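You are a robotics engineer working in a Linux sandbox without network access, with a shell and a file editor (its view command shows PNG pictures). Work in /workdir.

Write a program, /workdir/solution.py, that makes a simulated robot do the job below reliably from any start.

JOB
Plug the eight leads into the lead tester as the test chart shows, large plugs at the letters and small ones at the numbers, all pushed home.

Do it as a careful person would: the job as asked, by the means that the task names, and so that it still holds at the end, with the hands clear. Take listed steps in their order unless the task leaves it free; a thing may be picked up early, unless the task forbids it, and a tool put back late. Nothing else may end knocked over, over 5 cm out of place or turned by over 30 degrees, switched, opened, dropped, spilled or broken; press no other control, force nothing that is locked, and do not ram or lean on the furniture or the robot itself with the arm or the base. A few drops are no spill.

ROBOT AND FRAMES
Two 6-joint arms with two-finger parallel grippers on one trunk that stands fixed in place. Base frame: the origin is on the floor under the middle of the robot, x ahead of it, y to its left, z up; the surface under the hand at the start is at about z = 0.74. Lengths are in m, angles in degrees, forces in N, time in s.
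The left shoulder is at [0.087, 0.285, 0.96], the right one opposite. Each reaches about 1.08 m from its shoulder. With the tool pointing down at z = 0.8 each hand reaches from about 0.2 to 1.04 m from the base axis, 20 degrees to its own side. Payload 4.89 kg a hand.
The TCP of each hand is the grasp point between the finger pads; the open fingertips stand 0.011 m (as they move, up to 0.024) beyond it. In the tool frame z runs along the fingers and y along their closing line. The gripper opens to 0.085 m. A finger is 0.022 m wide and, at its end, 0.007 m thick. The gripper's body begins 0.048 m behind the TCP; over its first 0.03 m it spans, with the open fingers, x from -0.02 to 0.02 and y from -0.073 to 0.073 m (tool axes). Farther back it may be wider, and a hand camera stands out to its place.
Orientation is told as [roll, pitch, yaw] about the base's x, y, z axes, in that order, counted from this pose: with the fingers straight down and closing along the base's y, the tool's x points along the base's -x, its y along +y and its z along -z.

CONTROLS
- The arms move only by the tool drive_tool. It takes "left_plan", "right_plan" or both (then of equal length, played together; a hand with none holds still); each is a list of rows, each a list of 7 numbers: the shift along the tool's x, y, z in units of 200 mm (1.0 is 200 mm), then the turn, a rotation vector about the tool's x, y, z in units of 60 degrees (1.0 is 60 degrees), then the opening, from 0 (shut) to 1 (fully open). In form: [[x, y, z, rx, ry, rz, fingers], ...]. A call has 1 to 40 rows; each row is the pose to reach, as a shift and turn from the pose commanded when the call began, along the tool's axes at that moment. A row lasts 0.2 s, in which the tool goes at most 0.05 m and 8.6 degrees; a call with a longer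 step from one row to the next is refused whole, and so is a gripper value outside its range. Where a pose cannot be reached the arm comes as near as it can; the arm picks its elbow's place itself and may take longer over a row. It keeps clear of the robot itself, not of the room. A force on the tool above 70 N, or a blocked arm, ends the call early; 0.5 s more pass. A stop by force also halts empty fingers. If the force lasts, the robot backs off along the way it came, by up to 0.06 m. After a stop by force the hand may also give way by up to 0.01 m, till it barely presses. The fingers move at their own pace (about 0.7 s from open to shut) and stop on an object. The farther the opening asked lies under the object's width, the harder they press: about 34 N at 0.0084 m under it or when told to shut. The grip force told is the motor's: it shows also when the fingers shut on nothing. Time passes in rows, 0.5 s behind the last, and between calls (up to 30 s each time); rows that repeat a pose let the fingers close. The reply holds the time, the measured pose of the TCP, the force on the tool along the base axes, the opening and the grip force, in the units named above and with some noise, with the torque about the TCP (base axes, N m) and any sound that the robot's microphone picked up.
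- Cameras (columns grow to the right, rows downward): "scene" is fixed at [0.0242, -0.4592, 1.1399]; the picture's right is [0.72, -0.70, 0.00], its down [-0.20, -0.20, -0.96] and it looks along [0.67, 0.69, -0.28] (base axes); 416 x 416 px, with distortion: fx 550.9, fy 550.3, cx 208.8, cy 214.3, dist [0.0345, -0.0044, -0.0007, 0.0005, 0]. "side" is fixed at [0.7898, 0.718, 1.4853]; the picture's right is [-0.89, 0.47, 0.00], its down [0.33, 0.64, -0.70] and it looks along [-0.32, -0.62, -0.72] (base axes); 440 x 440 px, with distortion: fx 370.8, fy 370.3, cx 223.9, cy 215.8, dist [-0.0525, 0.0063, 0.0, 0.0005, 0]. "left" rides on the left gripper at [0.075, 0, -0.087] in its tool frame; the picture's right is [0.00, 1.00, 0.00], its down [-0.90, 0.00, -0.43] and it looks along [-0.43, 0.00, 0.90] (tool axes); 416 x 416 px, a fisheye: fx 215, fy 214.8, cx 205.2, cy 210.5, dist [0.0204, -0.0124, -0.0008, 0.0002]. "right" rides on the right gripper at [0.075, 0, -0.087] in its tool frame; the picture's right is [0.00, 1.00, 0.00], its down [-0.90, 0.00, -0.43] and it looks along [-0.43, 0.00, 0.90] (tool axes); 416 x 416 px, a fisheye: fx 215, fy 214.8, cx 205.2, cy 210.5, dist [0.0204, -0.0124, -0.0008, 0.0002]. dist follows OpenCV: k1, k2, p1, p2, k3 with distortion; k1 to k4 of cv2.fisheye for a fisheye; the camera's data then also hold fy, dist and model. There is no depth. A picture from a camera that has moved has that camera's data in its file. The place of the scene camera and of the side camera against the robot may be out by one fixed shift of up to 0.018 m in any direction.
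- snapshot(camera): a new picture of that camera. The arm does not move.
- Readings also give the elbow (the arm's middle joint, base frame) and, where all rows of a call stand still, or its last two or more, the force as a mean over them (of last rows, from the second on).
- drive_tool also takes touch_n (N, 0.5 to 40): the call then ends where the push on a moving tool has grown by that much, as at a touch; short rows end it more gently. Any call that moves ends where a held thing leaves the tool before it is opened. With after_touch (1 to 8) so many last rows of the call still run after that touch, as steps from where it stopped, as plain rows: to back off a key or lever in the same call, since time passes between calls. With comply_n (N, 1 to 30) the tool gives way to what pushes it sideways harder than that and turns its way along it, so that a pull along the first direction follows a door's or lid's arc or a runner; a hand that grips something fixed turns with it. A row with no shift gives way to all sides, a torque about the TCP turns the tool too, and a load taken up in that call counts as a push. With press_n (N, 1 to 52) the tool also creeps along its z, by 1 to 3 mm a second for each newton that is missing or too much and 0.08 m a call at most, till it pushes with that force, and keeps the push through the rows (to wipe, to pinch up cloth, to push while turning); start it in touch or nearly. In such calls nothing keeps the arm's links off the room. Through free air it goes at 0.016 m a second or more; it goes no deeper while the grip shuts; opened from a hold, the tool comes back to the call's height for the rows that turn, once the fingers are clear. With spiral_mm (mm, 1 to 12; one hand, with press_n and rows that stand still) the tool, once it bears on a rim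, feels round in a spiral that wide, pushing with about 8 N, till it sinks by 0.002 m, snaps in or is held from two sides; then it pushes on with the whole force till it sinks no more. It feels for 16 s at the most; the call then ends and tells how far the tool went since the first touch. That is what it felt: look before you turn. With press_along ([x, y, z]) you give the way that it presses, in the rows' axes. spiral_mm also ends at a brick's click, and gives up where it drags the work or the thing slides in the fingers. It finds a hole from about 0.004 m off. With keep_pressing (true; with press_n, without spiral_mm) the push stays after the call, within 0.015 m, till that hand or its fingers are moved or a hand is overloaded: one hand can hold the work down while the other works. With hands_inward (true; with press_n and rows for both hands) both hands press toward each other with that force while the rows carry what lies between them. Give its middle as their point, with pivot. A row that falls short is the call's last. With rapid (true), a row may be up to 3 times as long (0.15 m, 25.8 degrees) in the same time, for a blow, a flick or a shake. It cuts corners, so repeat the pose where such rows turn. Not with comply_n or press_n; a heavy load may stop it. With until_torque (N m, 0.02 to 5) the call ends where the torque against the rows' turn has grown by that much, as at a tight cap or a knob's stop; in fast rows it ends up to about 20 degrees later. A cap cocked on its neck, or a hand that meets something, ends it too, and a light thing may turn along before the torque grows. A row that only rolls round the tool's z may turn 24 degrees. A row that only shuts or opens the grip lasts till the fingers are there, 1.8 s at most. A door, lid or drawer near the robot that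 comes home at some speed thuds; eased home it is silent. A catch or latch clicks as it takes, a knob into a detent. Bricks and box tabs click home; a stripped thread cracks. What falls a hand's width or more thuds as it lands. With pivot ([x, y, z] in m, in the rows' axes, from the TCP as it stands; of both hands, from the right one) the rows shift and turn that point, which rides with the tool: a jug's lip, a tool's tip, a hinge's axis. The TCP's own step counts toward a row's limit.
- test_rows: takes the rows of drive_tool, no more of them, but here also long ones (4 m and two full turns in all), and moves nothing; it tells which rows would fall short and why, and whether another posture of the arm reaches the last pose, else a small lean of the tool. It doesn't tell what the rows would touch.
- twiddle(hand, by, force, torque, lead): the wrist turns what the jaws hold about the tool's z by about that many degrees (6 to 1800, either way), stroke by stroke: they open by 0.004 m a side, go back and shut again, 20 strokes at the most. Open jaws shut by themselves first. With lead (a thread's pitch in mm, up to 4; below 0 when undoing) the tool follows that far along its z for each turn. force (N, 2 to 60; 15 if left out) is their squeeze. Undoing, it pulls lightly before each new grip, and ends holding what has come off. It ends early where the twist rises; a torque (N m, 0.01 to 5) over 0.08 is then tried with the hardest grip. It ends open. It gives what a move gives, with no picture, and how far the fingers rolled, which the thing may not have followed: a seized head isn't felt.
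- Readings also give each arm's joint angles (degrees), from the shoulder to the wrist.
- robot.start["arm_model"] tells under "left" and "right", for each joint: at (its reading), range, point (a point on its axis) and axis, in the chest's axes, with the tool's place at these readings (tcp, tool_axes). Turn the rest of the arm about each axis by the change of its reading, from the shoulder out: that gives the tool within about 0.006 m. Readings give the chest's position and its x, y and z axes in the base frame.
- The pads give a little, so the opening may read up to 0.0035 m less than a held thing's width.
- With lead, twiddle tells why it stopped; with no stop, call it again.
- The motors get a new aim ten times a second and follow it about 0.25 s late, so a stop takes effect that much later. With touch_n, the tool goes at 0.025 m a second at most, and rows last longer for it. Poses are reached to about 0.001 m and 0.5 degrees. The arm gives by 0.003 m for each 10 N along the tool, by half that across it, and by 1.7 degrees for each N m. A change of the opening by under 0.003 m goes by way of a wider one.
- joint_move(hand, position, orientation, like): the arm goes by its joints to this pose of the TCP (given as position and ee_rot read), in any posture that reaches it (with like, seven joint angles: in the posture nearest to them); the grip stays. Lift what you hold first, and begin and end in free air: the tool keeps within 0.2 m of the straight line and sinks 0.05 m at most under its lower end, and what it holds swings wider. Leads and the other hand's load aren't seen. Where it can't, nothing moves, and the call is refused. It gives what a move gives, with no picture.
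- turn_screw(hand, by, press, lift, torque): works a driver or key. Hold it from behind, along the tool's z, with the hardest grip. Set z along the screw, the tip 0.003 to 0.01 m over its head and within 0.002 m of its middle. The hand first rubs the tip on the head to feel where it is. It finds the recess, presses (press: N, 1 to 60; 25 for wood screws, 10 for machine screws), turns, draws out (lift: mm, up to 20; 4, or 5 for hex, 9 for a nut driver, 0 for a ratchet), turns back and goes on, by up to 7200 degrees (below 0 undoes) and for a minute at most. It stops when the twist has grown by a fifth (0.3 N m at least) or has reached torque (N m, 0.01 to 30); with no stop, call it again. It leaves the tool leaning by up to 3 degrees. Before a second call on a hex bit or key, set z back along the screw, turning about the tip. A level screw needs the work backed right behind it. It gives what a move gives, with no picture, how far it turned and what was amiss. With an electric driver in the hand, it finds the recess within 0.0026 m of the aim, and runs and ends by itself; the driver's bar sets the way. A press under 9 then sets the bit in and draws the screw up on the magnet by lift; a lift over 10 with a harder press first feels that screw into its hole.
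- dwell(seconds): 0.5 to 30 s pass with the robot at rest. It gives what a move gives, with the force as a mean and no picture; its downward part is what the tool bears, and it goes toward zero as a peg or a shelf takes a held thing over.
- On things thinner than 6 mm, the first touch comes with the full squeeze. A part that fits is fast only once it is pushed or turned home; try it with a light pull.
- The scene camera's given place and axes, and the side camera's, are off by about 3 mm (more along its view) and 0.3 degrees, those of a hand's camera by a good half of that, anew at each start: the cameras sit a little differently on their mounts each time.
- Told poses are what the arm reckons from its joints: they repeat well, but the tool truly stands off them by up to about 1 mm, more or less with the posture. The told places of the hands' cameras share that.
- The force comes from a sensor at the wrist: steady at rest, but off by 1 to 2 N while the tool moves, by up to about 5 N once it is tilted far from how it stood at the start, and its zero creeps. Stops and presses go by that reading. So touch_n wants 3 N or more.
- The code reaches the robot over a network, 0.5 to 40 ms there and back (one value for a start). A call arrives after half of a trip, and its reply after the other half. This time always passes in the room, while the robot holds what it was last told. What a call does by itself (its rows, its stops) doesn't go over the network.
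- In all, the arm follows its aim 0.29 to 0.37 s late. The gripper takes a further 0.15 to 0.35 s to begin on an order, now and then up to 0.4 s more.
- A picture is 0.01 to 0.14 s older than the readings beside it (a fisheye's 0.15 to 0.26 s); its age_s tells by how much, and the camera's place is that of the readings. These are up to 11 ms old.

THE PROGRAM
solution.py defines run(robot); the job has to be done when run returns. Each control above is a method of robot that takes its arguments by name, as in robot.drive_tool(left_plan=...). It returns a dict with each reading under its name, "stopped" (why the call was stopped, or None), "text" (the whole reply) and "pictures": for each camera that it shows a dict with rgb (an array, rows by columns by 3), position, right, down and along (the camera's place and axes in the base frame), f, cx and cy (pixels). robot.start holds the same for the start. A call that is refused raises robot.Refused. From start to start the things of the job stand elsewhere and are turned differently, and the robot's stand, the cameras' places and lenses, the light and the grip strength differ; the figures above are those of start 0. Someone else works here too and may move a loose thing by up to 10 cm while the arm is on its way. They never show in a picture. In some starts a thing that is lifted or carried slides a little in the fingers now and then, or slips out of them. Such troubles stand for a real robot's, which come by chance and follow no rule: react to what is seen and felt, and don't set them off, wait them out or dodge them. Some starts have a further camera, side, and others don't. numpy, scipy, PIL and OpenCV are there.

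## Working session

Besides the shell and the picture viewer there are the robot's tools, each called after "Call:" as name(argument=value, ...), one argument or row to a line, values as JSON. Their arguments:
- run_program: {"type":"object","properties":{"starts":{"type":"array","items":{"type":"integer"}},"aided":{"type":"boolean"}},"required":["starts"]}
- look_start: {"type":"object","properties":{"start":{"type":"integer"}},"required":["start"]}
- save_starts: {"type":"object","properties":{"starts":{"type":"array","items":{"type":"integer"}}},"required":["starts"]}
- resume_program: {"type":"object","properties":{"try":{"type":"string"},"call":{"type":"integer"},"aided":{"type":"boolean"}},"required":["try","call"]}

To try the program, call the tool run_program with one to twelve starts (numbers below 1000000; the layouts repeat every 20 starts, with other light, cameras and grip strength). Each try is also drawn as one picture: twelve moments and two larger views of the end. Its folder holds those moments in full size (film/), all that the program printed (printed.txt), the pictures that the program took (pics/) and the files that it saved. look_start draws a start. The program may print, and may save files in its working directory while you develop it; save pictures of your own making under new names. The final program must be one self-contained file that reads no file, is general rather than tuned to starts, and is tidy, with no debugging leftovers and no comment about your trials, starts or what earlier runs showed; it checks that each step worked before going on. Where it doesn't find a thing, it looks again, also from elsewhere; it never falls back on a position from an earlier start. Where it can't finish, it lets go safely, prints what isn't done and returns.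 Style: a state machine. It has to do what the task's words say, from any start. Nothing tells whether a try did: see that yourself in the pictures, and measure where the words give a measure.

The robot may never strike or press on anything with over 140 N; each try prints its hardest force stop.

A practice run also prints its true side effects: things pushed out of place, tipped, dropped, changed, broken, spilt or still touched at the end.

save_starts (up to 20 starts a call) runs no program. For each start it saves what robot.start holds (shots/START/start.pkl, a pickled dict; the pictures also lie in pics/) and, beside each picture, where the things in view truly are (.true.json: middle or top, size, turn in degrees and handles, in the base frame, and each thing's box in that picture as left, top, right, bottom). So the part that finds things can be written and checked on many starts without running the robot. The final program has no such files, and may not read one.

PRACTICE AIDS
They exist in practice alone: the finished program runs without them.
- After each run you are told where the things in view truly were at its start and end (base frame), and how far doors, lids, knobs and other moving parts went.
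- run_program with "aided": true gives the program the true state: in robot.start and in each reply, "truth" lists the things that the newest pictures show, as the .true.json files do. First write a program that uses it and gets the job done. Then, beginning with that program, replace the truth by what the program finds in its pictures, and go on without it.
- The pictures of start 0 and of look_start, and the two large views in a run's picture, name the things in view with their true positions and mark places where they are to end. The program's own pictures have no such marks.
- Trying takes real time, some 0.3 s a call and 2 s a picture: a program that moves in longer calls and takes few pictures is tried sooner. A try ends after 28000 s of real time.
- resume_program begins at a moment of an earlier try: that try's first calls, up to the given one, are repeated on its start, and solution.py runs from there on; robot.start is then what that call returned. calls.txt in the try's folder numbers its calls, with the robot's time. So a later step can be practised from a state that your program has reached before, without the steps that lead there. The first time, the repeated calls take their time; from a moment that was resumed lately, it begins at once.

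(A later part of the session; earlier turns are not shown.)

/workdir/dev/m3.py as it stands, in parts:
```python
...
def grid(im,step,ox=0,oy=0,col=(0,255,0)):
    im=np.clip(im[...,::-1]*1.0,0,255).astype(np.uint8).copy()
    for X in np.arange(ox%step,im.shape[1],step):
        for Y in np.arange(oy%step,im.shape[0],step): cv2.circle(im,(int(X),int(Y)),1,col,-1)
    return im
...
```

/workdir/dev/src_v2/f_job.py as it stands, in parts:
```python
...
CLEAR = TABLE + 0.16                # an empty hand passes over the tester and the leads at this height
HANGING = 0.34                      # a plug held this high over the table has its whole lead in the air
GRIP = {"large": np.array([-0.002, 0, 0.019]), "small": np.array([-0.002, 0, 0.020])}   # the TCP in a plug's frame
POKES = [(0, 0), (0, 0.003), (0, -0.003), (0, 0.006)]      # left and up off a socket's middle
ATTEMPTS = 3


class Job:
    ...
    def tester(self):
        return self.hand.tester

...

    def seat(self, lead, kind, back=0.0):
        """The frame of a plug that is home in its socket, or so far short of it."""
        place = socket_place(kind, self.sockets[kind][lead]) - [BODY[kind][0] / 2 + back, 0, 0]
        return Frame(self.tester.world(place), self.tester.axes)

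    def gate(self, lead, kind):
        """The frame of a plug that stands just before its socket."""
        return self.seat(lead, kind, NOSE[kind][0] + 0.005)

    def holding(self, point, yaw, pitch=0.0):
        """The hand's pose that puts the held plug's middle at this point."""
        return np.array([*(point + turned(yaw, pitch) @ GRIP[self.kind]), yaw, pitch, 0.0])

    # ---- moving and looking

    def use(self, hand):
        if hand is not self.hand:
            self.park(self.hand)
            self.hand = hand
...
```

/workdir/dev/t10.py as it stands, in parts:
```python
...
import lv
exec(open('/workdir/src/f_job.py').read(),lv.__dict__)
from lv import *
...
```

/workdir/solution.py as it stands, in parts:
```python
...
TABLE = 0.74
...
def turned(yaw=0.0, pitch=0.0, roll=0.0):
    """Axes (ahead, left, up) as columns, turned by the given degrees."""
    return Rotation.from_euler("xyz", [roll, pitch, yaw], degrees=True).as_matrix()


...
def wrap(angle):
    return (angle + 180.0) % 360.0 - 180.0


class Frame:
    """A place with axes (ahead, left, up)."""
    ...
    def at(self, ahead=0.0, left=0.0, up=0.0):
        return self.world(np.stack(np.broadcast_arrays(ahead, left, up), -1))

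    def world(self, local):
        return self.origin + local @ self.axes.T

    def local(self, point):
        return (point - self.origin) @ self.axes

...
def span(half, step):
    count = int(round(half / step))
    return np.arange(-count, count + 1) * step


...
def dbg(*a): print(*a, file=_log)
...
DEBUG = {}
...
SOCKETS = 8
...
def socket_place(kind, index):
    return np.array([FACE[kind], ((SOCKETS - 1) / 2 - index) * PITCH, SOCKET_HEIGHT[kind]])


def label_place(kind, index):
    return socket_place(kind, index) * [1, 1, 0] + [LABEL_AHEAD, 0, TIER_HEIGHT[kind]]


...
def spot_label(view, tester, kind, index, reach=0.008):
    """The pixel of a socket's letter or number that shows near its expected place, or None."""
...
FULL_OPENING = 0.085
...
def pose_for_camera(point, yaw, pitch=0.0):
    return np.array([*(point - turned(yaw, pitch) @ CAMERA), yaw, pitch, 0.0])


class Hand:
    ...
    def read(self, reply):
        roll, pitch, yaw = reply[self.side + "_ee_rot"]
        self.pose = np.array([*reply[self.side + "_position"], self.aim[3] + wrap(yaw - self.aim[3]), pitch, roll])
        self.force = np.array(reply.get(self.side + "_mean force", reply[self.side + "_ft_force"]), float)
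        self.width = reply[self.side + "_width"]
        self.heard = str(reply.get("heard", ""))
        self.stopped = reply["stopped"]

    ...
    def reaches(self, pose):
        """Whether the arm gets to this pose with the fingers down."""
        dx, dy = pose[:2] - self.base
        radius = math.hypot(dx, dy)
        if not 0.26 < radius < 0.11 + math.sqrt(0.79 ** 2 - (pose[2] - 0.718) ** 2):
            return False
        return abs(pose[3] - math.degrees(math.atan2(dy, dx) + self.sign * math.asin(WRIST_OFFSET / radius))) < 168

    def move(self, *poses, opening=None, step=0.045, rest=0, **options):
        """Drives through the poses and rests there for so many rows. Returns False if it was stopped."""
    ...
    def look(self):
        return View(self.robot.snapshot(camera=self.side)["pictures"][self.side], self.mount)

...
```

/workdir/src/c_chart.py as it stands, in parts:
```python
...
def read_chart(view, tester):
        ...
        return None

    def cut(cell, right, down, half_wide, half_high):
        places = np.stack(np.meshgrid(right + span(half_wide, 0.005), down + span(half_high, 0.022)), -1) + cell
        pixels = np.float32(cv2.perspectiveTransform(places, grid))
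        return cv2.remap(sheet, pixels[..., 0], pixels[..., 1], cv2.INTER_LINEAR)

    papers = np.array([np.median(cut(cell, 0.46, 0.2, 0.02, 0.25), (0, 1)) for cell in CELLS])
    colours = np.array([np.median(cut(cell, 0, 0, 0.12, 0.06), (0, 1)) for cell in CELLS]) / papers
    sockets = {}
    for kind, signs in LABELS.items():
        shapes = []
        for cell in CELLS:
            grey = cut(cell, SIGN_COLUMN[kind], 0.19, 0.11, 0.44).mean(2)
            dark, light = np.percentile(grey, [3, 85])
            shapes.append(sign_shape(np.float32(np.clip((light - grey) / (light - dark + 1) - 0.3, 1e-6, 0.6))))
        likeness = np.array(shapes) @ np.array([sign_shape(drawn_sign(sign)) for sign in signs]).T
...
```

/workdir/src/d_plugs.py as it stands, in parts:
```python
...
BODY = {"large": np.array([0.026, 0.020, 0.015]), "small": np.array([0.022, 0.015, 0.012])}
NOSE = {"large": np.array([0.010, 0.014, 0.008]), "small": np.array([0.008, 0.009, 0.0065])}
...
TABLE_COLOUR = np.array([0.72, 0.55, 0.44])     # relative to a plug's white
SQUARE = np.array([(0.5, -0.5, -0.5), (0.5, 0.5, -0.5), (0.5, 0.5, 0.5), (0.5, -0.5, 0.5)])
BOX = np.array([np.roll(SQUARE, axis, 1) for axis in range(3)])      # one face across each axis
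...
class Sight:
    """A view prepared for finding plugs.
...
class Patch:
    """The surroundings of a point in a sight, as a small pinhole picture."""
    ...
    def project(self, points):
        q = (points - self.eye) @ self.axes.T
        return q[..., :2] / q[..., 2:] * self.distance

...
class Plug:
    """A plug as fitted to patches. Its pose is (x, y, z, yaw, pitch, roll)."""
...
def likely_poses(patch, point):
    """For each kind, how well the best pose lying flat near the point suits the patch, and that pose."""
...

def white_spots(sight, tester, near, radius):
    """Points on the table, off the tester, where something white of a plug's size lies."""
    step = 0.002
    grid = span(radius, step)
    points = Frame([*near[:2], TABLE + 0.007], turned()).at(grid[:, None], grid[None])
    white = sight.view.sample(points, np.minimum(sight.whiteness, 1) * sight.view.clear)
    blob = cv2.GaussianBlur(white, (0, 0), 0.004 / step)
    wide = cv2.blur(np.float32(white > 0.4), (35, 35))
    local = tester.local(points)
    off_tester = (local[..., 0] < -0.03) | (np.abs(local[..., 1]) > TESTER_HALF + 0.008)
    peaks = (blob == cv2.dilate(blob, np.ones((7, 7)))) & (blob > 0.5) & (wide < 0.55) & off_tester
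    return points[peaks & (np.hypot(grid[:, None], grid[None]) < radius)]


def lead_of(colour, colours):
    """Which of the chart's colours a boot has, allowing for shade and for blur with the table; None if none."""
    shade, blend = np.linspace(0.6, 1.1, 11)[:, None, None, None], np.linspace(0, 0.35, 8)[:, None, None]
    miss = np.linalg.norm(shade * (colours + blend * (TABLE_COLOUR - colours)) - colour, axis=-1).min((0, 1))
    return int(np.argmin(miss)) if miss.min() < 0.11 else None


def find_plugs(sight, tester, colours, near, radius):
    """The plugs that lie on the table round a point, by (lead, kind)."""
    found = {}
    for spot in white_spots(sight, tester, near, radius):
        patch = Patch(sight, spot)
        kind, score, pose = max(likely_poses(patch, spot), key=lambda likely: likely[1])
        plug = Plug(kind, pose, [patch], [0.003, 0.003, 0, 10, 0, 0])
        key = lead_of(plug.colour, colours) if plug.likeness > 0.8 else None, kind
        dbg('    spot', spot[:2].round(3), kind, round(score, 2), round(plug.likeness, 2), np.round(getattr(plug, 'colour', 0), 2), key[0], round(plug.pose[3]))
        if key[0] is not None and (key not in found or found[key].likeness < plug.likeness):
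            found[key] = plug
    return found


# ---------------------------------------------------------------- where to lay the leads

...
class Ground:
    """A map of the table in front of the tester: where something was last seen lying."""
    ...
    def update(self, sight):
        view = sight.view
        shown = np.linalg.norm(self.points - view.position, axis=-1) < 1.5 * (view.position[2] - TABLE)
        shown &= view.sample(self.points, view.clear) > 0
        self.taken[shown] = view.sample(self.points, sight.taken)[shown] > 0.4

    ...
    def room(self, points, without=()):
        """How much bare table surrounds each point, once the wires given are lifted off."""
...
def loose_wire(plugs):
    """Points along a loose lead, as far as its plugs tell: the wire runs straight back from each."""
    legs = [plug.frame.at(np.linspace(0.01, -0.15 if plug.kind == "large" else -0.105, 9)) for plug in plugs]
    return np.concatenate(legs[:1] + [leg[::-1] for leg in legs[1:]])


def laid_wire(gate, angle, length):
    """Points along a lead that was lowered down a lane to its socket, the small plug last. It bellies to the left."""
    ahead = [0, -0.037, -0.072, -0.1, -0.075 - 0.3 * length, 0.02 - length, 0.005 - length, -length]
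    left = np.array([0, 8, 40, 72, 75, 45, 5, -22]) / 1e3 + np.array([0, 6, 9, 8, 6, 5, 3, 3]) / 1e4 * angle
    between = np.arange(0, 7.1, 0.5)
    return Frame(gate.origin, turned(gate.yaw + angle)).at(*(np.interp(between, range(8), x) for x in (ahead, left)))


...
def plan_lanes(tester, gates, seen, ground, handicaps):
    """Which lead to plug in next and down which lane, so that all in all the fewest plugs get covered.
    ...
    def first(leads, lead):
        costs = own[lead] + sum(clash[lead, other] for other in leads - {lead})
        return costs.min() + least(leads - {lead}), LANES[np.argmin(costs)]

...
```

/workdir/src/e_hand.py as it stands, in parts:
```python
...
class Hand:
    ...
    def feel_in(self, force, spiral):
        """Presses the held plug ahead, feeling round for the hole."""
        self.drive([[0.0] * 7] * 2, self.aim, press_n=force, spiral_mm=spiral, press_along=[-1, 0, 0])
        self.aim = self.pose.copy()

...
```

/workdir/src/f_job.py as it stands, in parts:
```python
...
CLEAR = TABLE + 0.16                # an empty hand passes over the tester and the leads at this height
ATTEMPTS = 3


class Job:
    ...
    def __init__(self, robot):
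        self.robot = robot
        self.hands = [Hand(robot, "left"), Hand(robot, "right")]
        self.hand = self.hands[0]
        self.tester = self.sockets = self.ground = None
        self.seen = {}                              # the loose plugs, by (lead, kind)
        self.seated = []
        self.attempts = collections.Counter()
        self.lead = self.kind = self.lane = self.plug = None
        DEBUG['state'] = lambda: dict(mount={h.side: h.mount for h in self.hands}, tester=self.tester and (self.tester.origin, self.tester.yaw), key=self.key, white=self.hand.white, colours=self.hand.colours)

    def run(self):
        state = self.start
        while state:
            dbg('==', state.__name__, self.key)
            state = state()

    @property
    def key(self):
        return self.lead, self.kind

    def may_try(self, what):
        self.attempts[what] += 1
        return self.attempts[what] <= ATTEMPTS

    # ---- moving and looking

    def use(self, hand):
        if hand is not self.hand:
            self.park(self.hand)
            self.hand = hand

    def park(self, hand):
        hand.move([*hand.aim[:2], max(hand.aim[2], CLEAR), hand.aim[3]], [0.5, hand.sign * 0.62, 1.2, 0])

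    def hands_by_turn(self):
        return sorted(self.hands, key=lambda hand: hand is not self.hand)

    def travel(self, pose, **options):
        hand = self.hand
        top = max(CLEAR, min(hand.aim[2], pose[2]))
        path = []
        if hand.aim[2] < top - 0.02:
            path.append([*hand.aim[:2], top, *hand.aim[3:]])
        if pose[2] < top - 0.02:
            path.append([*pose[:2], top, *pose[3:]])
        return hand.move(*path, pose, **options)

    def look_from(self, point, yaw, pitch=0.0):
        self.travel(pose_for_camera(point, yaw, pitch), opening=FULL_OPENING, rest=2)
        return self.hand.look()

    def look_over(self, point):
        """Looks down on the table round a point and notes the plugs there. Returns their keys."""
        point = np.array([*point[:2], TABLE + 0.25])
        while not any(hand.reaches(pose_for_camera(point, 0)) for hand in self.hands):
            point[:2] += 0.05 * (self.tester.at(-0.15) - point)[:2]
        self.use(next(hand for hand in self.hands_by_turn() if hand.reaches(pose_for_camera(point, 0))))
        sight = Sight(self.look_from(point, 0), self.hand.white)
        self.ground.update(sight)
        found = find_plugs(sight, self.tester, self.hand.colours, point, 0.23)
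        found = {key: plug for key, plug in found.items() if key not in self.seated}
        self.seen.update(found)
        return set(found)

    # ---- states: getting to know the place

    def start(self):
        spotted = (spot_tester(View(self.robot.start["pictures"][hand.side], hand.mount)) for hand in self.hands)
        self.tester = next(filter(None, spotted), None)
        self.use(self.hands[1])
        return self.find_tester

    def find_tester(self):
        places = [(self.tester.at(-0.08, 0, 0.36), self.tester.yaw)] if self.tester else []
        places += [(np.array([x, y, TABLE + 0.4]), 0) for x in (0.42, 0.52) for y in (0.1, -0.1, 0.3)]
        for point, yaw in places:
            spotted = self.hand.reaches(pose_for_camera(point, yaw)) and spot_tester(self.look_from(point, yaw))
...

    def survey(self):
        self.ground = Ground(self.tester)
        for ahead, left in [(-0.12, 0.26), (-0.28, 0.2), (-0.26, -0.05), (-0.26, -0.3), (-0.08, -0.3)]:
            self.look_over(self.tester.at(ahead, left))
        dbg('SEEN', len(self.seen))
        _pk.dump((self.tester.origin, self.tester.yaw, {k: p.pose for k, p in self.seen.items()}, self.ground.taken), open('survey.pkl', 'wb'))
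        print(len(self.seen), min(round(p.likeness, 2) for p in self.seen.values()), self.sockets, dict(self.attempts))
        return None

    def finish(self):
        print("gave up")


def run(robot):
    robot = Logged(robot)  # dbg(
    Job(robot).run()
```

```bash
cd /workdir; python - <<'E'
p='src/c_chart.py'; s=open(p).read()
s=s.replace('''    colours = np.array([np.median(cut(cell, 0, 0, 0.12, 0.06)''','''    if papers.sum(1).min() < 0.6 * papers.sum(1).max():
        return None
    colours = np.array([np.median(cut(cell, 0, 0, 0.12, 0.06)''')
open(p,'w').write(s)
p='src/d_plugs.py'; s=open(p).read()
s=s.replace("np.linspace(0.6, 1.1, 11)","np.linspace(0.5, 1.15, 14)")
old=s[s.index("def find_plugs"):s.index("# ---------------------------------------------------------------- where to lay")]
new='''def find_plugs(sight, tester, colours):
    """The plugs that lie on the table under the camera, by (lead, kind)."""
    found = {}
    for spot in white_spots(sight, tester):
        patch = Patch(sight, spot)
        kind, score, pose = max(likely_poses(patch, spot), key=lambda likely: likely[1])
        if score < 0.65:
            continue
        plug = Plug(kind, pose, [patch], [0.003, 0.003, 0, 10, 0, 0])
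        key = lead_of(plug.colour, colours) if plug.likeness > 0.8 else None, kind
        dbg('    spot', (tester.local(spot)[:2] * 1000).astype(int), kind, round(score, 2), round(plug.likeness, 2), np.round(plug.colour, 2), key[0], round(plug.pose[3] - tester.yaw))
        if key[0] is not None and (key not in found or found[key].likeness < plug.likeness):
            found[key] = plug
    return found


'''
s=s.replace(old,new)
s=s.replace("def white_spots(sight, tester, near, radius):","def white_spots(sight, tester):")
s=s.replace("grid = span(radius, step)\n    points = Frame([*near[:2], TABLE + 0.007]","grid = span(SIGHT_RADIUS, step)\n    points = Frame([*sight.view.position[:2], TABLE + 0.007]")
s=s.replace("(np.hypot(grid[:, None], grid[None]) < radius)]","(np.hypot(grid[:, None], grid[None]) < SIGHT_RADIUS)]")
s=s.replace('''SQUARE = np''','''SIGHT_RADIUS = 0.2                              # plugs are looked for this far round the point under the camera
DISTINCT = 0.94                                 # the likeness of a plug that shows plainly
SQUARE = np''')
open(p,'w').write(s)

p='src/f_job.py'; s=open(p).read()
s=s.replace('''ATTEMPTS = 3
''','''HANGING = 0.34                      # a plug held this high over the table has its whole lead in the air
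GRIP = {"large": np.array([-0.004, 0, 0.0215]), "small": np.array([-0.003, 0, 0.023])}     # the TCP in a plug's frame
SNAG = 6                            # newtons at which a lift or a descent is given up
PUSH = 15
ATTEMPTS = 4
''')
s=s.replace('''    # ---- moving and looking
''','''    def seat(self, lead, kind, back=0.0):
        """The frame of a plug that is home in its socket, or so far short of it."""
        place = socket_place(kind, self.sockets[kind][lead]) - [BODY[kind][0] / 2 + back, 0, 0]
        return Frame(self.tester.world(place), self.tester.axes)

    def gate(self, lead, kind):
        """The frame of a plug that stands just before its socket."""
        return self.seat(lead, kind, NOSE[kind][0] + 0.007)

    def holding(self, point, yaw, pitch=0.0):
        """The hand's pose that puts the held plug's middle at this point."""
        return np.array([*(point + turned(yaw, pitch) @ GRIP[self.kind]), yaw, pitch, 0.0])

    def holds(self):
        return abs(self.hand.width - BODY[self.kind][1]) < 0.002

    # ---- moving and looking
''')
old=s[s.index("    def park(self, hand):"):s.index("    def look_from")]
new='''    def park(self, hand):
        if hand.aim[2] < CLEAR - 0.02:
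            hand.move([*hand.aim[:2], CLEAR, *hand.aim[3:]])
        hand.move([0.5, hand.sign * 0.62, 1.2, 0])

    def hands_by_turn(self):
        return sorted(self.hands, key=lambda hand: hand is not self.hand)

    def travel(self, pose, **options):
        hand = self.hand
        top = max(CLEAR, min(hand.aim[2], pose[2]))
        path = []
        if hand.aim[2] < top - 0.02:
            path.append([*hand.aim[:2], top, *hand.aim[3:]])
        if pose[2] < top - 0.02:
            path.append([*pose[:2], top, *pose[3:]])
        return hand.move(*path, pose, **options)

'''
s=s.replace(old,new)
old=s[s.index("    def look_over"):s.index("    # ---- states: getting")]
new='''    def look_over(self, point):
        """Looks down on the table round a point and notes the plugs there. Returns their keys."""
        point = np.array([min(point[0], self.tester.origin[0] - 0.02), point[1], TABLE + 0.25])
        while not any(hand.reaches(pose_for_camera(point, 0)) for hand in self.hands):
            point[:2] += 0.05 * (self.tester.at(-0.15) - point)[:2]
        self.use(next(hand for hand in self.hands_by_turn() if hand.reaches(pose_for_camera(point, 0))))
        sight = Sight(self.look_from(point, 0), self.hand.white)
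        self.ground.update(sight)
        noted = set()
        for key, plug in find_plugs(sight, self.tester, self.hand.colours).items():
            rivals = [other for other, old in self.seen.items()
                      if other == key or np.linalg.norm(old.pose[:3] - plug.pose[:3]) < 0.012]
            surest = max((self.seen[other].likeness for other in rivals), default=0)
            if key not in self.seated and plug.likeness > min(surest, DISTINCT):
                self.seen = {other: old for other, old in self.seen.items() if other not in rivals} | {key: plug}
                noted.add(key)
        return noted

    def viewpoints(self):
        """Points over which the table in front of the tester and beside it is seen, the likeliest first."""
        return [self.tester.origin + [x, y, 0] for x, y in (
            (-0.04, 0.25), (-0.2, 0.17), (-0.16, -0.03), (-0.2, -0.23), (-0.03, -0.27),
            (-0.08, -0.14), (-0.08, 0.1), (-0.28, 0.26), (-0.3, 0.0), (-0.27, -0.35), (-0.1, -0.38))]

'''
s=s.replace(old,new)
old=s[s.index("    def survey(self):"):s.index("def run(robot)")]
new='''    def survey(self):
        self.ground, self.seen = Ground(self.tester), {}
        for count, point in enumerate(self.viewpoints(), 1):
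            self.look_over(point)
            distinct = [key for key, plug in self.seen.items() if plug.likeness > DISTINCT]
            if count >= 5 and len(distinct + self.seated) == 2 * SOCKETS:
                break
        for key in distinct:
            self.ground.on_table += list(loose_wire([self.seen[key]]) if not self.seated else [self.seen[key].pose[:3]])
        _pk.dump((self.tester.origin, self.tester.yaw, {k: p.pose for k, p in self.seen.items()}, self.ground.taken), open('survey.pkl', 'wb'))  # dbg(
        print(len(distinct), end=' ')  # dbg(
        return self.choose

    # ---- states: one plug

    def choose(self):
        """The large plugs go in first. Then the small ones, the last laid first, since it lies on top."""
        def due(key):
            return key not in self.seated and self.attempts[key] < ATTEMPTS

        gates = {lead: self.gate(lead, "large") for lead in range(SOCKETS) if due((lead, "large"))}
        small = [lead for lead, kind in reversed(self.seated) if kind == "large" and due((lead, "small"))]
        if gates:
            if self.kind:
                for left in (0.13, -0.13):
                    self.look_over(self.tester.at(-0.17, left))
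            handicaps = {lead: 4 * self.attempts[lead, "large"] + 8 * ((lead, "large") not in self.seen) for lead in gates}
            self.lead, self.lane = plan_lanes(self.tester, gates, self.seen, self.ground, handicaps)
            self.kind = "large"
        elif small:
            self.lead, self.kind = min(small, key=lambda lead: self.attempts[lead, "small"]), "small"
        else:
            return self.finish
        self.attempts[self.key] += 1
        print(f'\\n{"ROYGBUPK"[self.lead]}{self.kind[0]}', end=' ')  # dbg(
        return self.find_plug

    def find_plug(self):
        places = self.viewpoints()
        if self.key in self.seen:
            places.insert(0, self.seen.pop(self.key).frame.at(-0.02) - [0.02, 0, 0])
        elif self.kind == "small":
            places.insert(0, self.seat(self.lead, "large", 0.18).origin)
        for place in places:
            if self.key in self.look_over(place):
                return self.inspect
        print("unfound", end=' ')  # dbg(
        return self.choose

    def inspect(self):
        plug = self.seen[self.key]
        turn = wrap(plug.pose[3] - self.tester.yaw + 60) - 60
        top = TABLE + (HANGING if self.kind == "large" else 0.15) + GRIP[self.kind][2]
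        for yaw, hand in itertools.product(self.tester.yaw + np.array([turn, turn - math.copysign(360, turn)]),
                                           self.hands_by_turn()):
            if hand.reaches(np.array([*plug.pose[:2], top, yaw])):
                break
        else:
            print("out of reach", end=' ')  # dbg(
            return self.choose
        self.use(hand)
        frame, patches = Frame(plug.pose[:3], turned(yaw)), []
        for left in (0.055, -0.055):
            pose = [*frame.at(0.025, left, 0.12), yaw]
            self.travel(pose, opening=FULL_OPENING, rest=2) if not patches else hand.move(pose, rest=2)
            patches.append(Patch(Sight(hand.look(), hand.white), frame.origin))
        self.plug = plug = Plug(self.kind, [*frame.origin, yaw, 0, 0], patches, [0.005, 0.005, 0.003, 15, 15, 8])
        dbg('    fit', plug.pose[:3].round(4), plug.pose[3:].round(), round(plug.likeness, 3), plug.colour.round(2))
        print(*(self.tester.local(plug.pose[:3]) * 1000).round().astype(int), '|', *(plug.pose[3:] - [self.tester.yaw, 0, 0]).round().astype(int), round(plug.likeness, 2), end=' ')  # dbg(
        if plug.likeness < 0.8 or lead_of(plug.colour, hand.colours) != self.lead:
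            print("doubt", end=' ')  # dbg(
            return self.choose
        self.seen[self.key] = plug
        return self.grasp

    def grasp(self):
        hand, (length, width, height) = self.hand, BODY[self.kind]
        point, (yaw, pitch, _) = self.plug.pose[:3].copy(), self.plug.pose[3:]
        if point[2] < TABLE + height / 2 + 0.003 and abs(pitch) < 7:
            point[2], pitch = TABLE + height / 2, 0.0
        point[2] = max(point[2], TABLE + height / 2 + length / 2 * math.sin(math.radians(abs(pitch))))
        self.pick = pose = self.holding(point, yaw, pitch)
        hand.move(pose + [0, 0, 0.1, 0, 0, 0], opening=width + 0.007, rest=3)
        hand.move(pose + [0, 0, 0.03, 0, 0, 0])
        hand.move(pose, touch_n=4, step=0.005)
        if hand.pose[2] > pose[2] + 0.0025:
            print("blocked", round((hand.pose[2] - pose[2]) * 1000), end=' ')  # dbg(
            return self.let_go
        hand.move(opening=width - 0.003)
        print('w', hand.width, end=' ')  # dbg(
        if not -0.001 < hand.width - width < 0.00045:
            return self.let_go
        hand.move(opening=0)
        return self.lift

    def lift(self):
        """A large plug goes up till its whole lead hangs; a small one rises toward its socket, where its wire is slack."""
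        hand = self.hand
        top = np.array([*hand.aim[:2], TABLE + HANGING + GRIP["large"][2], hand.aim[3], 0, 0])
        path = [top]
        if self.kind == "small":
            way = self.seat(self.lead, "large").origin - hand.aim[:3]
            top[:3] = *(hand.aim[:3] + 0.45 * way)[:2], TABLE + 0.17
            path.insert(0, hand.aim + [0, 0, 0.04, 0, 0, 0])
        if hand.move(*path, step=0.01, touch_n=SNAG) and self.holds():
            self.seen = {key: plug for key, plug in self.seen.items() if key[0] != self.lead}
            return self.lay if self.kind == "large" else self.carry
        print("snag", hand.force.round(), round(hand.pose[2] - TABLE, 2), end=' ')  # dbg(
        return self.put_back

    def lay(self):
        """Lowers the hanging lead along its lane, so that the small plug lands on free table."""
        hand, (angle, length) = self.hand, self.lane
        lane = Frame([*self.gate(*self.key).origin[:2], TABLE], turned(self.tester.yaw + angle))
        print(f'lane {angle} {length} c{DEBUG["plan"][1]:.1f} ->', *(self.tester.local(laid_wire(self.gate(*self.key), *self.lane)[-1])[:2] * 1000).round().astype(int), end=' ')  # dbg(
        start = 0.135 - length / 0.7
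        hand.move(self.holding(lane.at(start, 0.008, HANGING), lane.yaw), step=0.03, rest=3)
        hand.look()  # dbg(
        if self.holds():
            hand.move(*(self.holding(lane.at(*place), lane.yaw)
                        for place in ((start, 0.008, 0.26), (start + 0.02, 0.008, 0.21), (0, 0, 0.125))),
                      self.holding(lane.at(0, 0, 0.1), self.tester.yaw), step=0.02)
        return self.present if self.holds() else self.let_go

    def carry(self):
        hand, gate = self.hand, self.gate(*self.key)
        hand.move(self.holding(gate.at(-0.06, 0, 0.08), self.tester.yaw), self.holding(gate.at(0, 0, 0.045), self.tester.yaw), step=0.02)
        return self.present if self.holds() else self.let_go

    def present(self):
        hand = self.hand
        pose = self.holding(self.gate(*self.key).origin, self.tester.yaw)
        hand.move(pose, step=0.006, touch_n=SNAG, rest=2)
        if hand.pose[2] > pose[2] + 0.003:
            print("gate blocked", round((hand.pose[2] - pose[2]) * 1000), end=' ')  # dbg(
            return self.put_down
        view = hand.look()
        label = spot_label(view, self.tester, self.kind, self.sockets[self.kind][self.lead])
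        dbg('    label', label if label is None else (label - view.project(self.tester.world(label_place(self.kind, self.sockets[self.kind][self.lead])))).round(1))
        return self.insert if self.holds() else self.let_go

    def insert(self):
        hand, ahead = self.hand, self.tester.axes[:, 0]
        home = self.holding(self.seat(*self.key).origin, self.tester.yaw)
        for spiral in (6, 12):
            hand.move(self.holding(self.seat(*self.key, NOSE[self.kind][0] + 0.003).origin, self.tester.yaw), step=0.005)
            hand.feel_in(PUSH, spiral)
            print('[', *((hand.pose - home)[:3] @ self.tester.axes * 1000).round(1), hand.heard, ']', end=' ')  # dbg(
            if "snap" in hand.heard:
                self.seated.append(self.key)
                return self.let_go
            if not self.holds():
                return self.let_go
        hand.move(self.holding(self.gate(*self.key).origin, self.tester.yaw), step=0.005)
        return self.put_down

    def put_down(self):
        """Finds a place for a plug that wouldn't go in."""
        hand = self.hand
        hand.move([*hand.aim[:2], TABLE + 0.13, hand.aim[3]], step=0.02)
        if self.kind == "large":
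            spots = self.gate(*self.key).at(np.linspace(-0.12, -0.06, 7)[:, None], span(0.06, 0.01)[None]).reshape(-1, 3)
            spot = spots[np.argmax(self.ground.room(spots))]
            self.pick = self.holding([*spot[:2], TABLE + BODY["large"][2] / 2], self.tester.yaw)
        hand.move([*(hand.aim[:2] + self.pick[:2]) / 2, TABLE + 0.13, self.pick[3]], step=0.02)
        return self.put_back

    def put_back(self):
        if self.holds():
            self.hand.move(self.pick + [0, 0, 0.035, 0, 0, 0], step=0.02)
            self.hand.move(self.pick, step=0.005, touch_n=4)
        return self.let_go

    def let_go(self):
        hand = self.hand
        if not self.holds(): print('w', hand.width, end=' ')  # dbg(
        hand.move(opening=BODY[self.kind][1] + 0.008)
        hand.move([*hand.aim[:2], max(hand.aim[2], CLEAR), hand.aim[3]], step=0.025)
        return self.choose

    def finish(self):
        self.look_from(self.tester.at(-0.14, 0, 0.25), self.tester.yaw, -20)
        self.park(self.hand)
        print("\\n", len(self.seated), "done")


'''
s=s.replace(old,new)
s=s.replace("self.lead = self.kind = self.lane = self.plug = None","self.lead = self.kind = self.lane = self.plug = self.pick = None")
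open(p,'w').write(s)
E
./build.sh; python -m pyflakes solution.py 2>/dev/null
```

```text
1072 solution.py
```

Call:
run_program(
  starts=[43,48],
)

```text
start 43: the program ran to its end; ended at 837 s after 405 calls; force stops 0; side effects: none; picture: runs/015_start43/film.png
truly, at the start (base frame, m): red test lead middle [0.369, 0.241, 0.743]; red lead large plug middle [0.462, 0.198, 0.747], turned -121.0 degrees; red lead small plug middle [0.404, 0.198, 0.746], turned -121.0 degrees; orange test lead middle [0.413, -0.173, 0.743]; orange lead large plug middle [0.511, -0.199, 0.747], turned -112.0 degrees; orange lead small plug middle [0.457, -0.21, 0.746], turned -111.0 degrees; yellow test lead middle [0.338, 0.056, 0.743]; yellow lead large plug middle [0.437, 0.029, 0.747], turned -120.0 degrees; yellow lead small plug middle [0.38, 0.028, 0.746], turned -120.0 degrees; green test lead middle [0.375, -0.121, 0.743]; green lead large plug middle [0.475, -0.1, 0.747], turned -82.0 degrees; green lead small plug middle [0.429, -0.137, 0.746], turned -88.0 degrees; blue test lead middle [0.365, 0.306, 0.743]; blue lead large plug middle [0.454, 0.256, 0.747], turned -126.0 degrees; blue lead small plug middle [0.397, 0.26, 0.746], turned -126.0 degrees; purple test lead middle [0.336, -0.046, 0.743]
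truly, at the end (base frame, m): red test lead middle [0.473, 0.147, 0.788]; red lead large plug middle [0.524, 0.093, 0.761], turned -87.0 degrees; red lead small plug middle [0.552, 0.171, 0.808], turned -85.0 degrees; orange test lead middle [0.49, 0.039, 0.783]; orange lead large plug middle [0.535, -0.021, 0.761], turned -85.0 degrees; orange lead small plug middle [0.562, 0.057, 0.808], turned -84.0 degrees; yellow test lead middle [0.497, 0.118, 0.782]; yellow lead large plug middle [0.517, 0.168, 0.761], turned -85.0 degrees; yellow lead small plug middle [0.559, 0.095, 0.808], turned -85.0 degrees; green test lead middle [0.492, -0.04, 0.781]; green lead large plug middle [0.542, -0.096, 0.761], turned -86.0 degrees; green lead small plug middle [0.57, -0.018, 0.807], turned -83.0 degrees; blue test lead middle [0.488, 0.127, 0.776]; blue lead large plug middle [0.521, 0.13, 0.761], turned -86.0 degrees; blue lead small plug middle [0.555, 0.133, 0.808], turned -85.0 degrees; purple test lead middle [0.486, -0.061, 0.785]
16 
Rl -64 168 7 | -36 -1 -2 0.96 w 0.0198 lane -40 0.2 c1.1 -> -205 160 [ 2.9 0.7 0.9 snap ] 
Bl -67 226 7 | -41 -2 -1 0.97 w 0.0198 lane -56 0.2 c0.9 -> -174 239 [ 2.6 0.3 1.3 snap ] 
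Yl -103 2 7 | -36 -1 -3 0.96 w 0.0198 lane -32 0.2 c2.1 -> -216 212 [ 2.9 0.4 -0.3 snap ] 
Kl -127 104 7 | 4 -2 -1 0.97 w 0.0198 lane -8 0.2 c0.0 -> -231 23 [ 4.4 0.5 0.5 snap ] 
Ul -110 -51 8 | 0 0 -2 0.95 w 0.0198 lane 8 0.155 c0.0 -> -181 -60 [ 2.2 0.3 0.4 snap ] 
Ol -50 -232 7 | -27 -1 -5 0.94 w 0.0198 lane 8 0.2 c0.8 -> -225 -104 [ 4.4 0.5 -0.3 snap ] 
Gl -77 -130 7 | 3 1 -2 0.95 w 0.0198 lane 40 0.155 c0.0 -> -142 -240 [ 4.0 0.7 0.5 snap ] 
Pl -237 -249 7 | -6 -1 -4 0.93 w 0.0198 lane 24 0.2 c0.5 -> -207 -190 [ 3.6 0.4 0.2 snap ] 
Ps -201 -187 7 | -103 -3 -3 0.97 w 0.0147 [ 3.9 0.2 0.9 snap ] 
Gs -131 -234 6 | -61 -2 -3 0.96 w 0.0147 [ 3.6 0.9 -0.5 snap ] 
Os -226 -97 6 | -121 -1 -2 0.99 w 0.0154 [ 2.3 0.3 -0.4 snap ] 
Us -193 -64 6 | -110 -2 -1 0.99 w 0.0154 [ 4.4 0.7 0.5 snap ] 
Ks -227 28 6 | -135 -3 -1 0.99 w 0.0147 [ 3.2 -0.5 0.1 snap ] 
Ys -219 217 5 | 170 0 -1 0.98 w 0.0147 [ 2.8 0.4 0.9 snap ] 
Bs -172 251 5 | 164 -1 0 0.98 w 0.0147 [ 2.0 1.0 0.1 snap ] 
Rs -199 171 6 | -179 -1 1 0.99 w 0.0147 [ -0.1 0.1 0.7 snap ] 
 16 done

start 48: the program ran to its end; ended at 852 s after 391 calls; force stops 0; side effects: none; picture: runs/015_start48/film.png
truly, at the start (base frame, m): red test lead middle [0.413, 0.201, 0.743]; red lead large plug middle [0.513, 0.215, 0.747], turned -104.0 degrees; red lead small plug middle [0.458, 0.198, 0.746], turned -104.0 degrees; orange test lead middle [0.345, -0.204, 0.743]; orange lead large plug middle [0.446, -0.224, 0.747], turned -107.0 degrees; orange lead small plug middle [0.39, -0.238, 0.746], turned -108.0 degrees; yellow test lead middle [0.336, -0.005, 0.743]; yellow lead large plug middle [0.438, -0.016, 0.747], turned -103.0 degrees; yellow lead small plug middle [0.383, -0.035, 0.746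], turned -103.0 degrees; green test lead middle [0.304, -0.123, 0.743]; green lead large plug middle [0.401, -0.157, 0.747], turned -116.0 degrees; green lead small plug middle [0.344, -0.163, 0.746], turned -116.0 degrees; blue test lead middle [0.312, 0.202, 0.743]; blue lead large plug middle [0.4, 0.254, 0.747], turned -66.0 degrees; blue lead small plug middle [0.368, 0.207, 0.746], turned -66.0 degrees; purple test lead middle [0.382, -0.087, 0.743]
truly, at the end (base frame, m): red test lead middle [0.508, 0.112, 0.797]; red lead large plug middle [0.548, 0.061, 0.761], turned -100.0 degrees; red lead small plug middle [0.594, 0.13, 0.808], turned -100.0 degrees; orange test lead middle [0.501, 0.02, 0.783]; orange lead large plug middle [0.528, -0.051, 0.761], turned -102.0 degrees; orange lead small plug middle [0.575, 0.018, 0.807], turned -99.0 degrees; yellow test lead middle [0.499, 0.088, 0.793]; yellow lead large plug middle [0.56, 0.136, 0.761], turned -99.0 degrees; yellow lead small plug middle [0.582, 0.055, 0.807], turned -99.0 degrees; green test lead middle [0.483, -0.058, 0.78]; green lead large plug middle [0.515, -0.126, 0.761], turned -100.0 degrees; green lead small plug middle [0.562, -0.058, 0.807], turned -98.0 degrees; blue test lead middle [0.522, 0.102, 0.777]; blue lead large plug middle [0.554, 0.099, 0.761], turned -101.0 degrees; blue lead small plug middle [0.588, 0.092, 0.808], turned -99.0 degrees; purple test lead middle [0.471, -0.077, 0.785]
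16 
Kl -154 104 7 | 38 -2 -1 0.98 w 0.02 lane -8 0.2 c0.0 -> -231 23 [ 1.0 0.2 0.7 snap ] 
Rl -73 203 8 | -4 -1 -1 0.98 w 0.02 lane -24 0.17 c0.9 -> -197 99 [ 1.6 -0.3 -0.3 snap ] 
Bl -190 223 7 | 35 1 -1 0.98 w 0.02 lane -32 0.2 c0.1 -> -216 174 [ 1.4 0.3 0.7 snap ] 
Yl -107 -38 8 | -3 0 -4 0.96 w 0.02 lane -8 0.2 c1.3 -> -231 137 [ 0.2 0.7 -0.6 snap ] 
Ul -54 -84 8 | 12 1 -5 0.95 w 0.02 lane 8 0.155 c0.0 -> -181 -60 [ 0.3 0.4 0.6 snap ] 
Ol -64 -241 9 | -8 -1 -5 0.94 w 0.02 lane 8 0.2 c0.4 -> -225 -104 [ 1.4 0.1 0.6 snap ] 
Gl -120 -183 9 | -16 -1 -5 0.95 w 0.02 lane 40 0.155 c0.0 -> -142 -240 [ 2.1 0.0 0.2 snap ] 
Pl -49 -324 7 | 0 0 -3 0.95 w 0.02 lane 24 0.2 c0.5 -> -207 -190 [ 0.7 -0.5 0.8 snap ] 
Ps -201 -187 6 | -101 -2 0 0.99 w 0.0152 [ 2.2 0.1 1.0 snap ] 
Gs -136 -234 6 | -62 -1 -3 0.98 w 0.0152 [ 1.8 0.1 0.3 snap ] 
Os -223 -94 6 | -121 0 0 0.99 w 0.0147 [ -0.2 0.0 -1.6 snap ] 
Us -195 -66 6 | -112 -1 0 0.99 w 0.0147 [ 0.6 -0.3 0.1 snap ] 
Ys -231 141 6 | -139 -1 -1 0.99 w 0.0147 [ 0.2 -0.3 1.3 snap ] 
Bs -219 196 6 | 187 0 1 0.98 w 0.0147 [ 2.6 0.3 0.5 snap ] 
Rs -193 83 9 | -161 3 8 0.99 w 0.0152 [ -1.3 0.3 -1.6 snap ] 
Ks -227 31 6 | -134 -5 -1 0.99 w 0.0147 [ 1.0 -0.6 0.6 snap ] 
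 16 done
```

```bash
cd /workdir; ls; cat build.sh; wc -l src/*.py; cat src/a_geom.py src/e_hand.py
```

```text
__pycache__
build.sh
dev
pics
runs
shots
solution.py
src
start0
v
#!/bin/bash
# build.sh [final]
cd /workdir
if [ "$1" = final ]; then
  cat src/[a-f]_*.py | grep -v 'dbg(\|DEBUG' > solution.py
else
  (cat src/a_*.py dev/dbg.py src/[b-f]_*.py) > solution.py
fi
python -m py_compile solution.py && wc -l solution.py
  121 src/a_geom.py
  120 src/b_tester.py
   73 src/c_chart.py
  300 src/d_plugs.py
   89 src/e_hand.py
  344 src/f_job.py
 1047 total
import collections
import functools
import itertools
import math

import cv2
import numpy as np
from scipy.optimize import least_squares, linear_sum_assignment
from scipy.spatial.transform import Rotation
from scipy.special import ndtr

TABLE = 0.74
UP = np.array([0.0, 0.0, 1.0])


# ---------------------------------------------------------------- geometry and cameras

def turned(yaw=0.0, pitch=0.0, roll=0.0):
    """Axes (ahead, left, up) as columns, turned by the given degrees."""
    return Rotation.from_euler("xyz", [roll, pitch, yaw], degrees=True).as_matrix()


def heading(axes):
    return math.degrees(math.atan2(axes[1, 0], axes[0, 0]))


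def wrap(angle):
    return (angle + 180.0) % 360.0 - 180.0


class Frame:
    """A place with axes (ahead, left, up)."""

    def __init__(self, origin, axes):
        self.origin, self.axes = np.array(origin, float), axes

    def at(self, ahead=0.0, left=0.0, up=0.0):
        return self.world(np.stack(np.broadcast_arrays(ahead, left, up), -1))

    def world(self, local):
        return self.origin + local @ self.axes.T

    def local(self, point):
        return (point - self.origin) @ self.axes

    @property
    def yaw(self):
        return heading(self.axes)


# What the open gripper hides in its own camera's picture: (right, down) from the centre, in focal lengths.
GRIPPER_HALF = np.array([(0.0, 0.56), (0.20, 0.55), (0.33, 0.61), (0.40, 0.49), (0.30, 0.26), (0.34, 0.11),
                         (0.45, 0.11), (0.58, 0.31), (0.78, 0.34), (1.10, 0.80), (1.10, 1.10), (0.0, 1.10)])


class View:
    """One picture of a hand camera. `mount` is the camera's shift and turn off its told place."""

    def __init__(self, picture, mount):
        self.rgb = np.asarray(picture["rgb"], np.float32)
        self.grey = self.rgb.mean(2)
        self.told = np.array(picture["position"], float)
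        u, _, vt = np.linalg.svd(np.array([picture["right"], picture["down"], picture["along"]], float))
        self.told_axes = u @ vt
        self.focal = np.array([picture["f"], picture["fy"]], float)
        self.centre = np.array([picture["cx"], picture["cy"]], float)
        self.dist = np.array(picture["dist"], float)
        self.remount(mount)
        self.clear = np.zeros(self.rgb.shape[:2], np.uint8)
        cv2.circle(self.clear, tuple(int(c) for c in self.centre), int(1.05 * self.focal[0]), 1, -1)
        for side in (-1, 1):
            cv2.fillPoly(self.clear, [np.int32(GRIPPER_HALF * [side, 1] * self.focal + self.centre)], 0)

    def remount(self, mount):
        self.position = self.told + mount[:3] @ self.told_axes
        self.axes = Rotation.from_rotvec(mount[3:]).as_matrix() @ self.told_axes

    def stretch(self, angle):
        return 1 + angle ** 2 * np.polyval(self.dist[::-1], angle ** 2)

    def project(self, points):
        q = (points - self.position) @ self.axes.T
        radius = np.hypot(q[..., 0], q[..., 1]) + 1e-12
        angle = np.arctan2(radius, q[..., 2])
        return q[..., :2] * (angle * self.stretch(angle) / radius)[..., None] * self.focal + self.centre

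    def rays(self, pixels):
        m = (pixels - self.centre) / self.focal
        radius = np.linalg.norm(m, axis=-1) + 1e-12
        angle = radius / self.stretch(radius / self.stretch(radius))
        return np.concatenate([m * (np.sin(angle) / radius)[..., None], np.cos(angle)[..., None]], -1) @ self.axes

    def sample(self, points, image=None):
        """The picture's values where these points (a grid) show."""
        pixels = self.project(points).astype(np.float32)
        return cv2.remap(self.rgb if image is None else image, pixels[..., 0], pixels[..., 1], cv2.INTER_LINEAR)


def span(half, step):
    count = int(round(half / step))
    return np.arange(-count, count + 1) * step


def soft_box(a, b, size_a, size_b, blur):
    """A blurred rectangle about the origin, on the grid of a (rows) and b (columns)."""
    def band(x, size):
        return ndtr((x + size / 2) / blur) - ndtr((x - size / 2) / blur)
    return np.outer(band(a, size_a), band(b, size_b)).astype(np.float32)


def best_match(image, template):
    """Correlation and (row, column) offset from the image's middle at which the template fits best."""
    score = cv2.matchTemplate(image, template, cv2.TM_CCOEFF_NORMED)
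    _, top, _, (col, row) = cv2.minMaxLoc(score)
    place = np.array([row, col], float)
    if not (0 < row < score.shape[0] - 1 and 0 < col < score.shape[1] - 1):
        return 0.0, place * 0
    for axis, (lo, hi) in enumerate([(score[row - 1, col], score[row + 1, col]),
                                     (score[row, col - 1], score[row, col + 1])]):
        place[axis] += 0.5 * (hi - lo) / (2 * top - lo - hi + 1e-9)
    return top, place - (np.array(score.shape) - 1) / 2


# ---------------------------------------------------------------- the hands

FULL_OPENING = 0.085
CAMERA = np.array([-0.075, 0.0, 0.087])     # in the hand's frame (ahead, left, up)
TOOL = np.diag([-1.0, 1.0, -1.0])           # the tool's axes in the hand's frame
WRIST_OFFSET = 0.1333


def pose_for_camera(point, yaw, pitch=0.0):
    return np.array([*(point - turned(yaw, pitch) @ CAMERA), yaw, pitch, 0.0])


class Hand:
    """One arm with its camera. A pose is (x, y, z, yaw, pitch, roll); the yaw is not wrapped."""

    def __init__(self, robot, side):
        self.robot, self.side = robot, side
        self.sign = 1 if side == "left" else -1
        self.base = np.array(robot.start["arm_model"][side]["point"][0][:2]) + robot.start["chest position"][:2]
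        self.mount = np.zeros(6)
        self.white = self.colours = None        # the chart's, as this hand's camera sees them
        self.opening = FULL_OPENING
        self.aim = np.zeros(6)
        self.read(robot.start)
        self.aim = self.pose.copy()

    def read(self, reply):
        roll, pitch, yaw = reply[self.side + "_ee_rot"]
        self.pose = np.array([*reply[self.side + "_position"], self.aim[3] + wrap(yaw - self.aim[3]), pitch, roll])
        self.force = np.array(reply.get(self.side + "_mean force", reply[self.side + "_ft_force"]), float)
        self.width = reply[self.side + "_width"]
        self.heard = str(reply.get("heard", ""))
        self.stopped = reply["stopped"]

    @property
    def frame(self):
        return Frame(self.pose[:3], turned(*self.pose[3:]))

    def reaches(self, pose):
        """Whether the arm gets to this pose with the fingers down."""
        dx, dy = pose[:2] - self.base
        radius = math.hypot(dx, dy)
        if not 0.26 < radius < 0.11 + math.sqrt(0.79 ** 2 - (pose[2] - 0.718) ** 2):
            return False
        return abs(pose[3] - math.degrees(math.atan2(dy, dx) + self.sign * math.asin(WRIST_OFFSET / radius))) < 168

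    def move(self, *poses, opening=None, step=0.045, rest=0, **options):
        """Drives through the poses and rests there for so many rows. Returns whether it got there."""
        if opening is not None:
            self.opening = min(opening, FULL_OPENING)
        path, last = [], self.aim
        for pose in poses or [self.aim]:
            pose = np.array([*pose, 0, 0][:6], float)
            count = max(1, math.ceil(np.linalg.norm(pose[:3] - last[:3]) / step),
                        math.ceil(np.abs(pose[3:] - last[3:]).sum() / 8.4))
            path += [last + (pose - last) * (i + 1) / count for i in range(count)]
            last = pose
        path += [last] * rest
        while path:
            count = sum(1 for _ in itertools.takewhile(lambda p: abs(p[3] - self.aim[3]) < 150, path[:40]))
            part, path = path[:count], path[count:]
            axes = turned(*self.aim[3:]) @ TOOL
            rows = [[*((pose[:3] - self.aim[:3]) @ axes / 0.2),
                     *(Rotation.from_matrix(axes.T @ turned(*pose[3:]) @ TOOL).as_rotvec(degrees=True) / 60),
                     self.opening / FULL_OPENING] for pose in part]
            if not self.drive(rows, part[-1], **options):
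                return False
        return True

    def drive(self, rows, aim, **options):
        """Plays the rows. Returns whether they got to the aim; else the hand goes on from where it stands."""
        reply = self.robot.drive_tool(**{self.side + "_plan": np.array(rows).tolist()}, **options)
        self.aim = aim
        self.read(reply)
        short = "as far as the arm can" in reply["text"] or np.any(np.abs(self.pose - aim) > [0.007] * 3 + [4] * 3)
        if self.stopped or short or "commanded pose is now" in reply["text"]:
            dbg('    TEXT', short, [l for l in reply["text"].split("\n") if "row" in l or "pose" in l]) if not self.stopped else 0
            self.aim = self.pose.copy()
        return not (self.stopped or short)

    def feel_in(self, force, spiral):
        """Presses the held plug ahead, feeling round for the hole."""
        self.drive([[0.0] * 7] * 2, self.aim, press_n=force, spiral_mm=spiral, press_along=[-1, 0, 0])
        self.aim = self.pose.copy()

    def look(self):
        return View(self.robot.snapshot(camera=self.side)["pictures"][self.side], self.mount)
```

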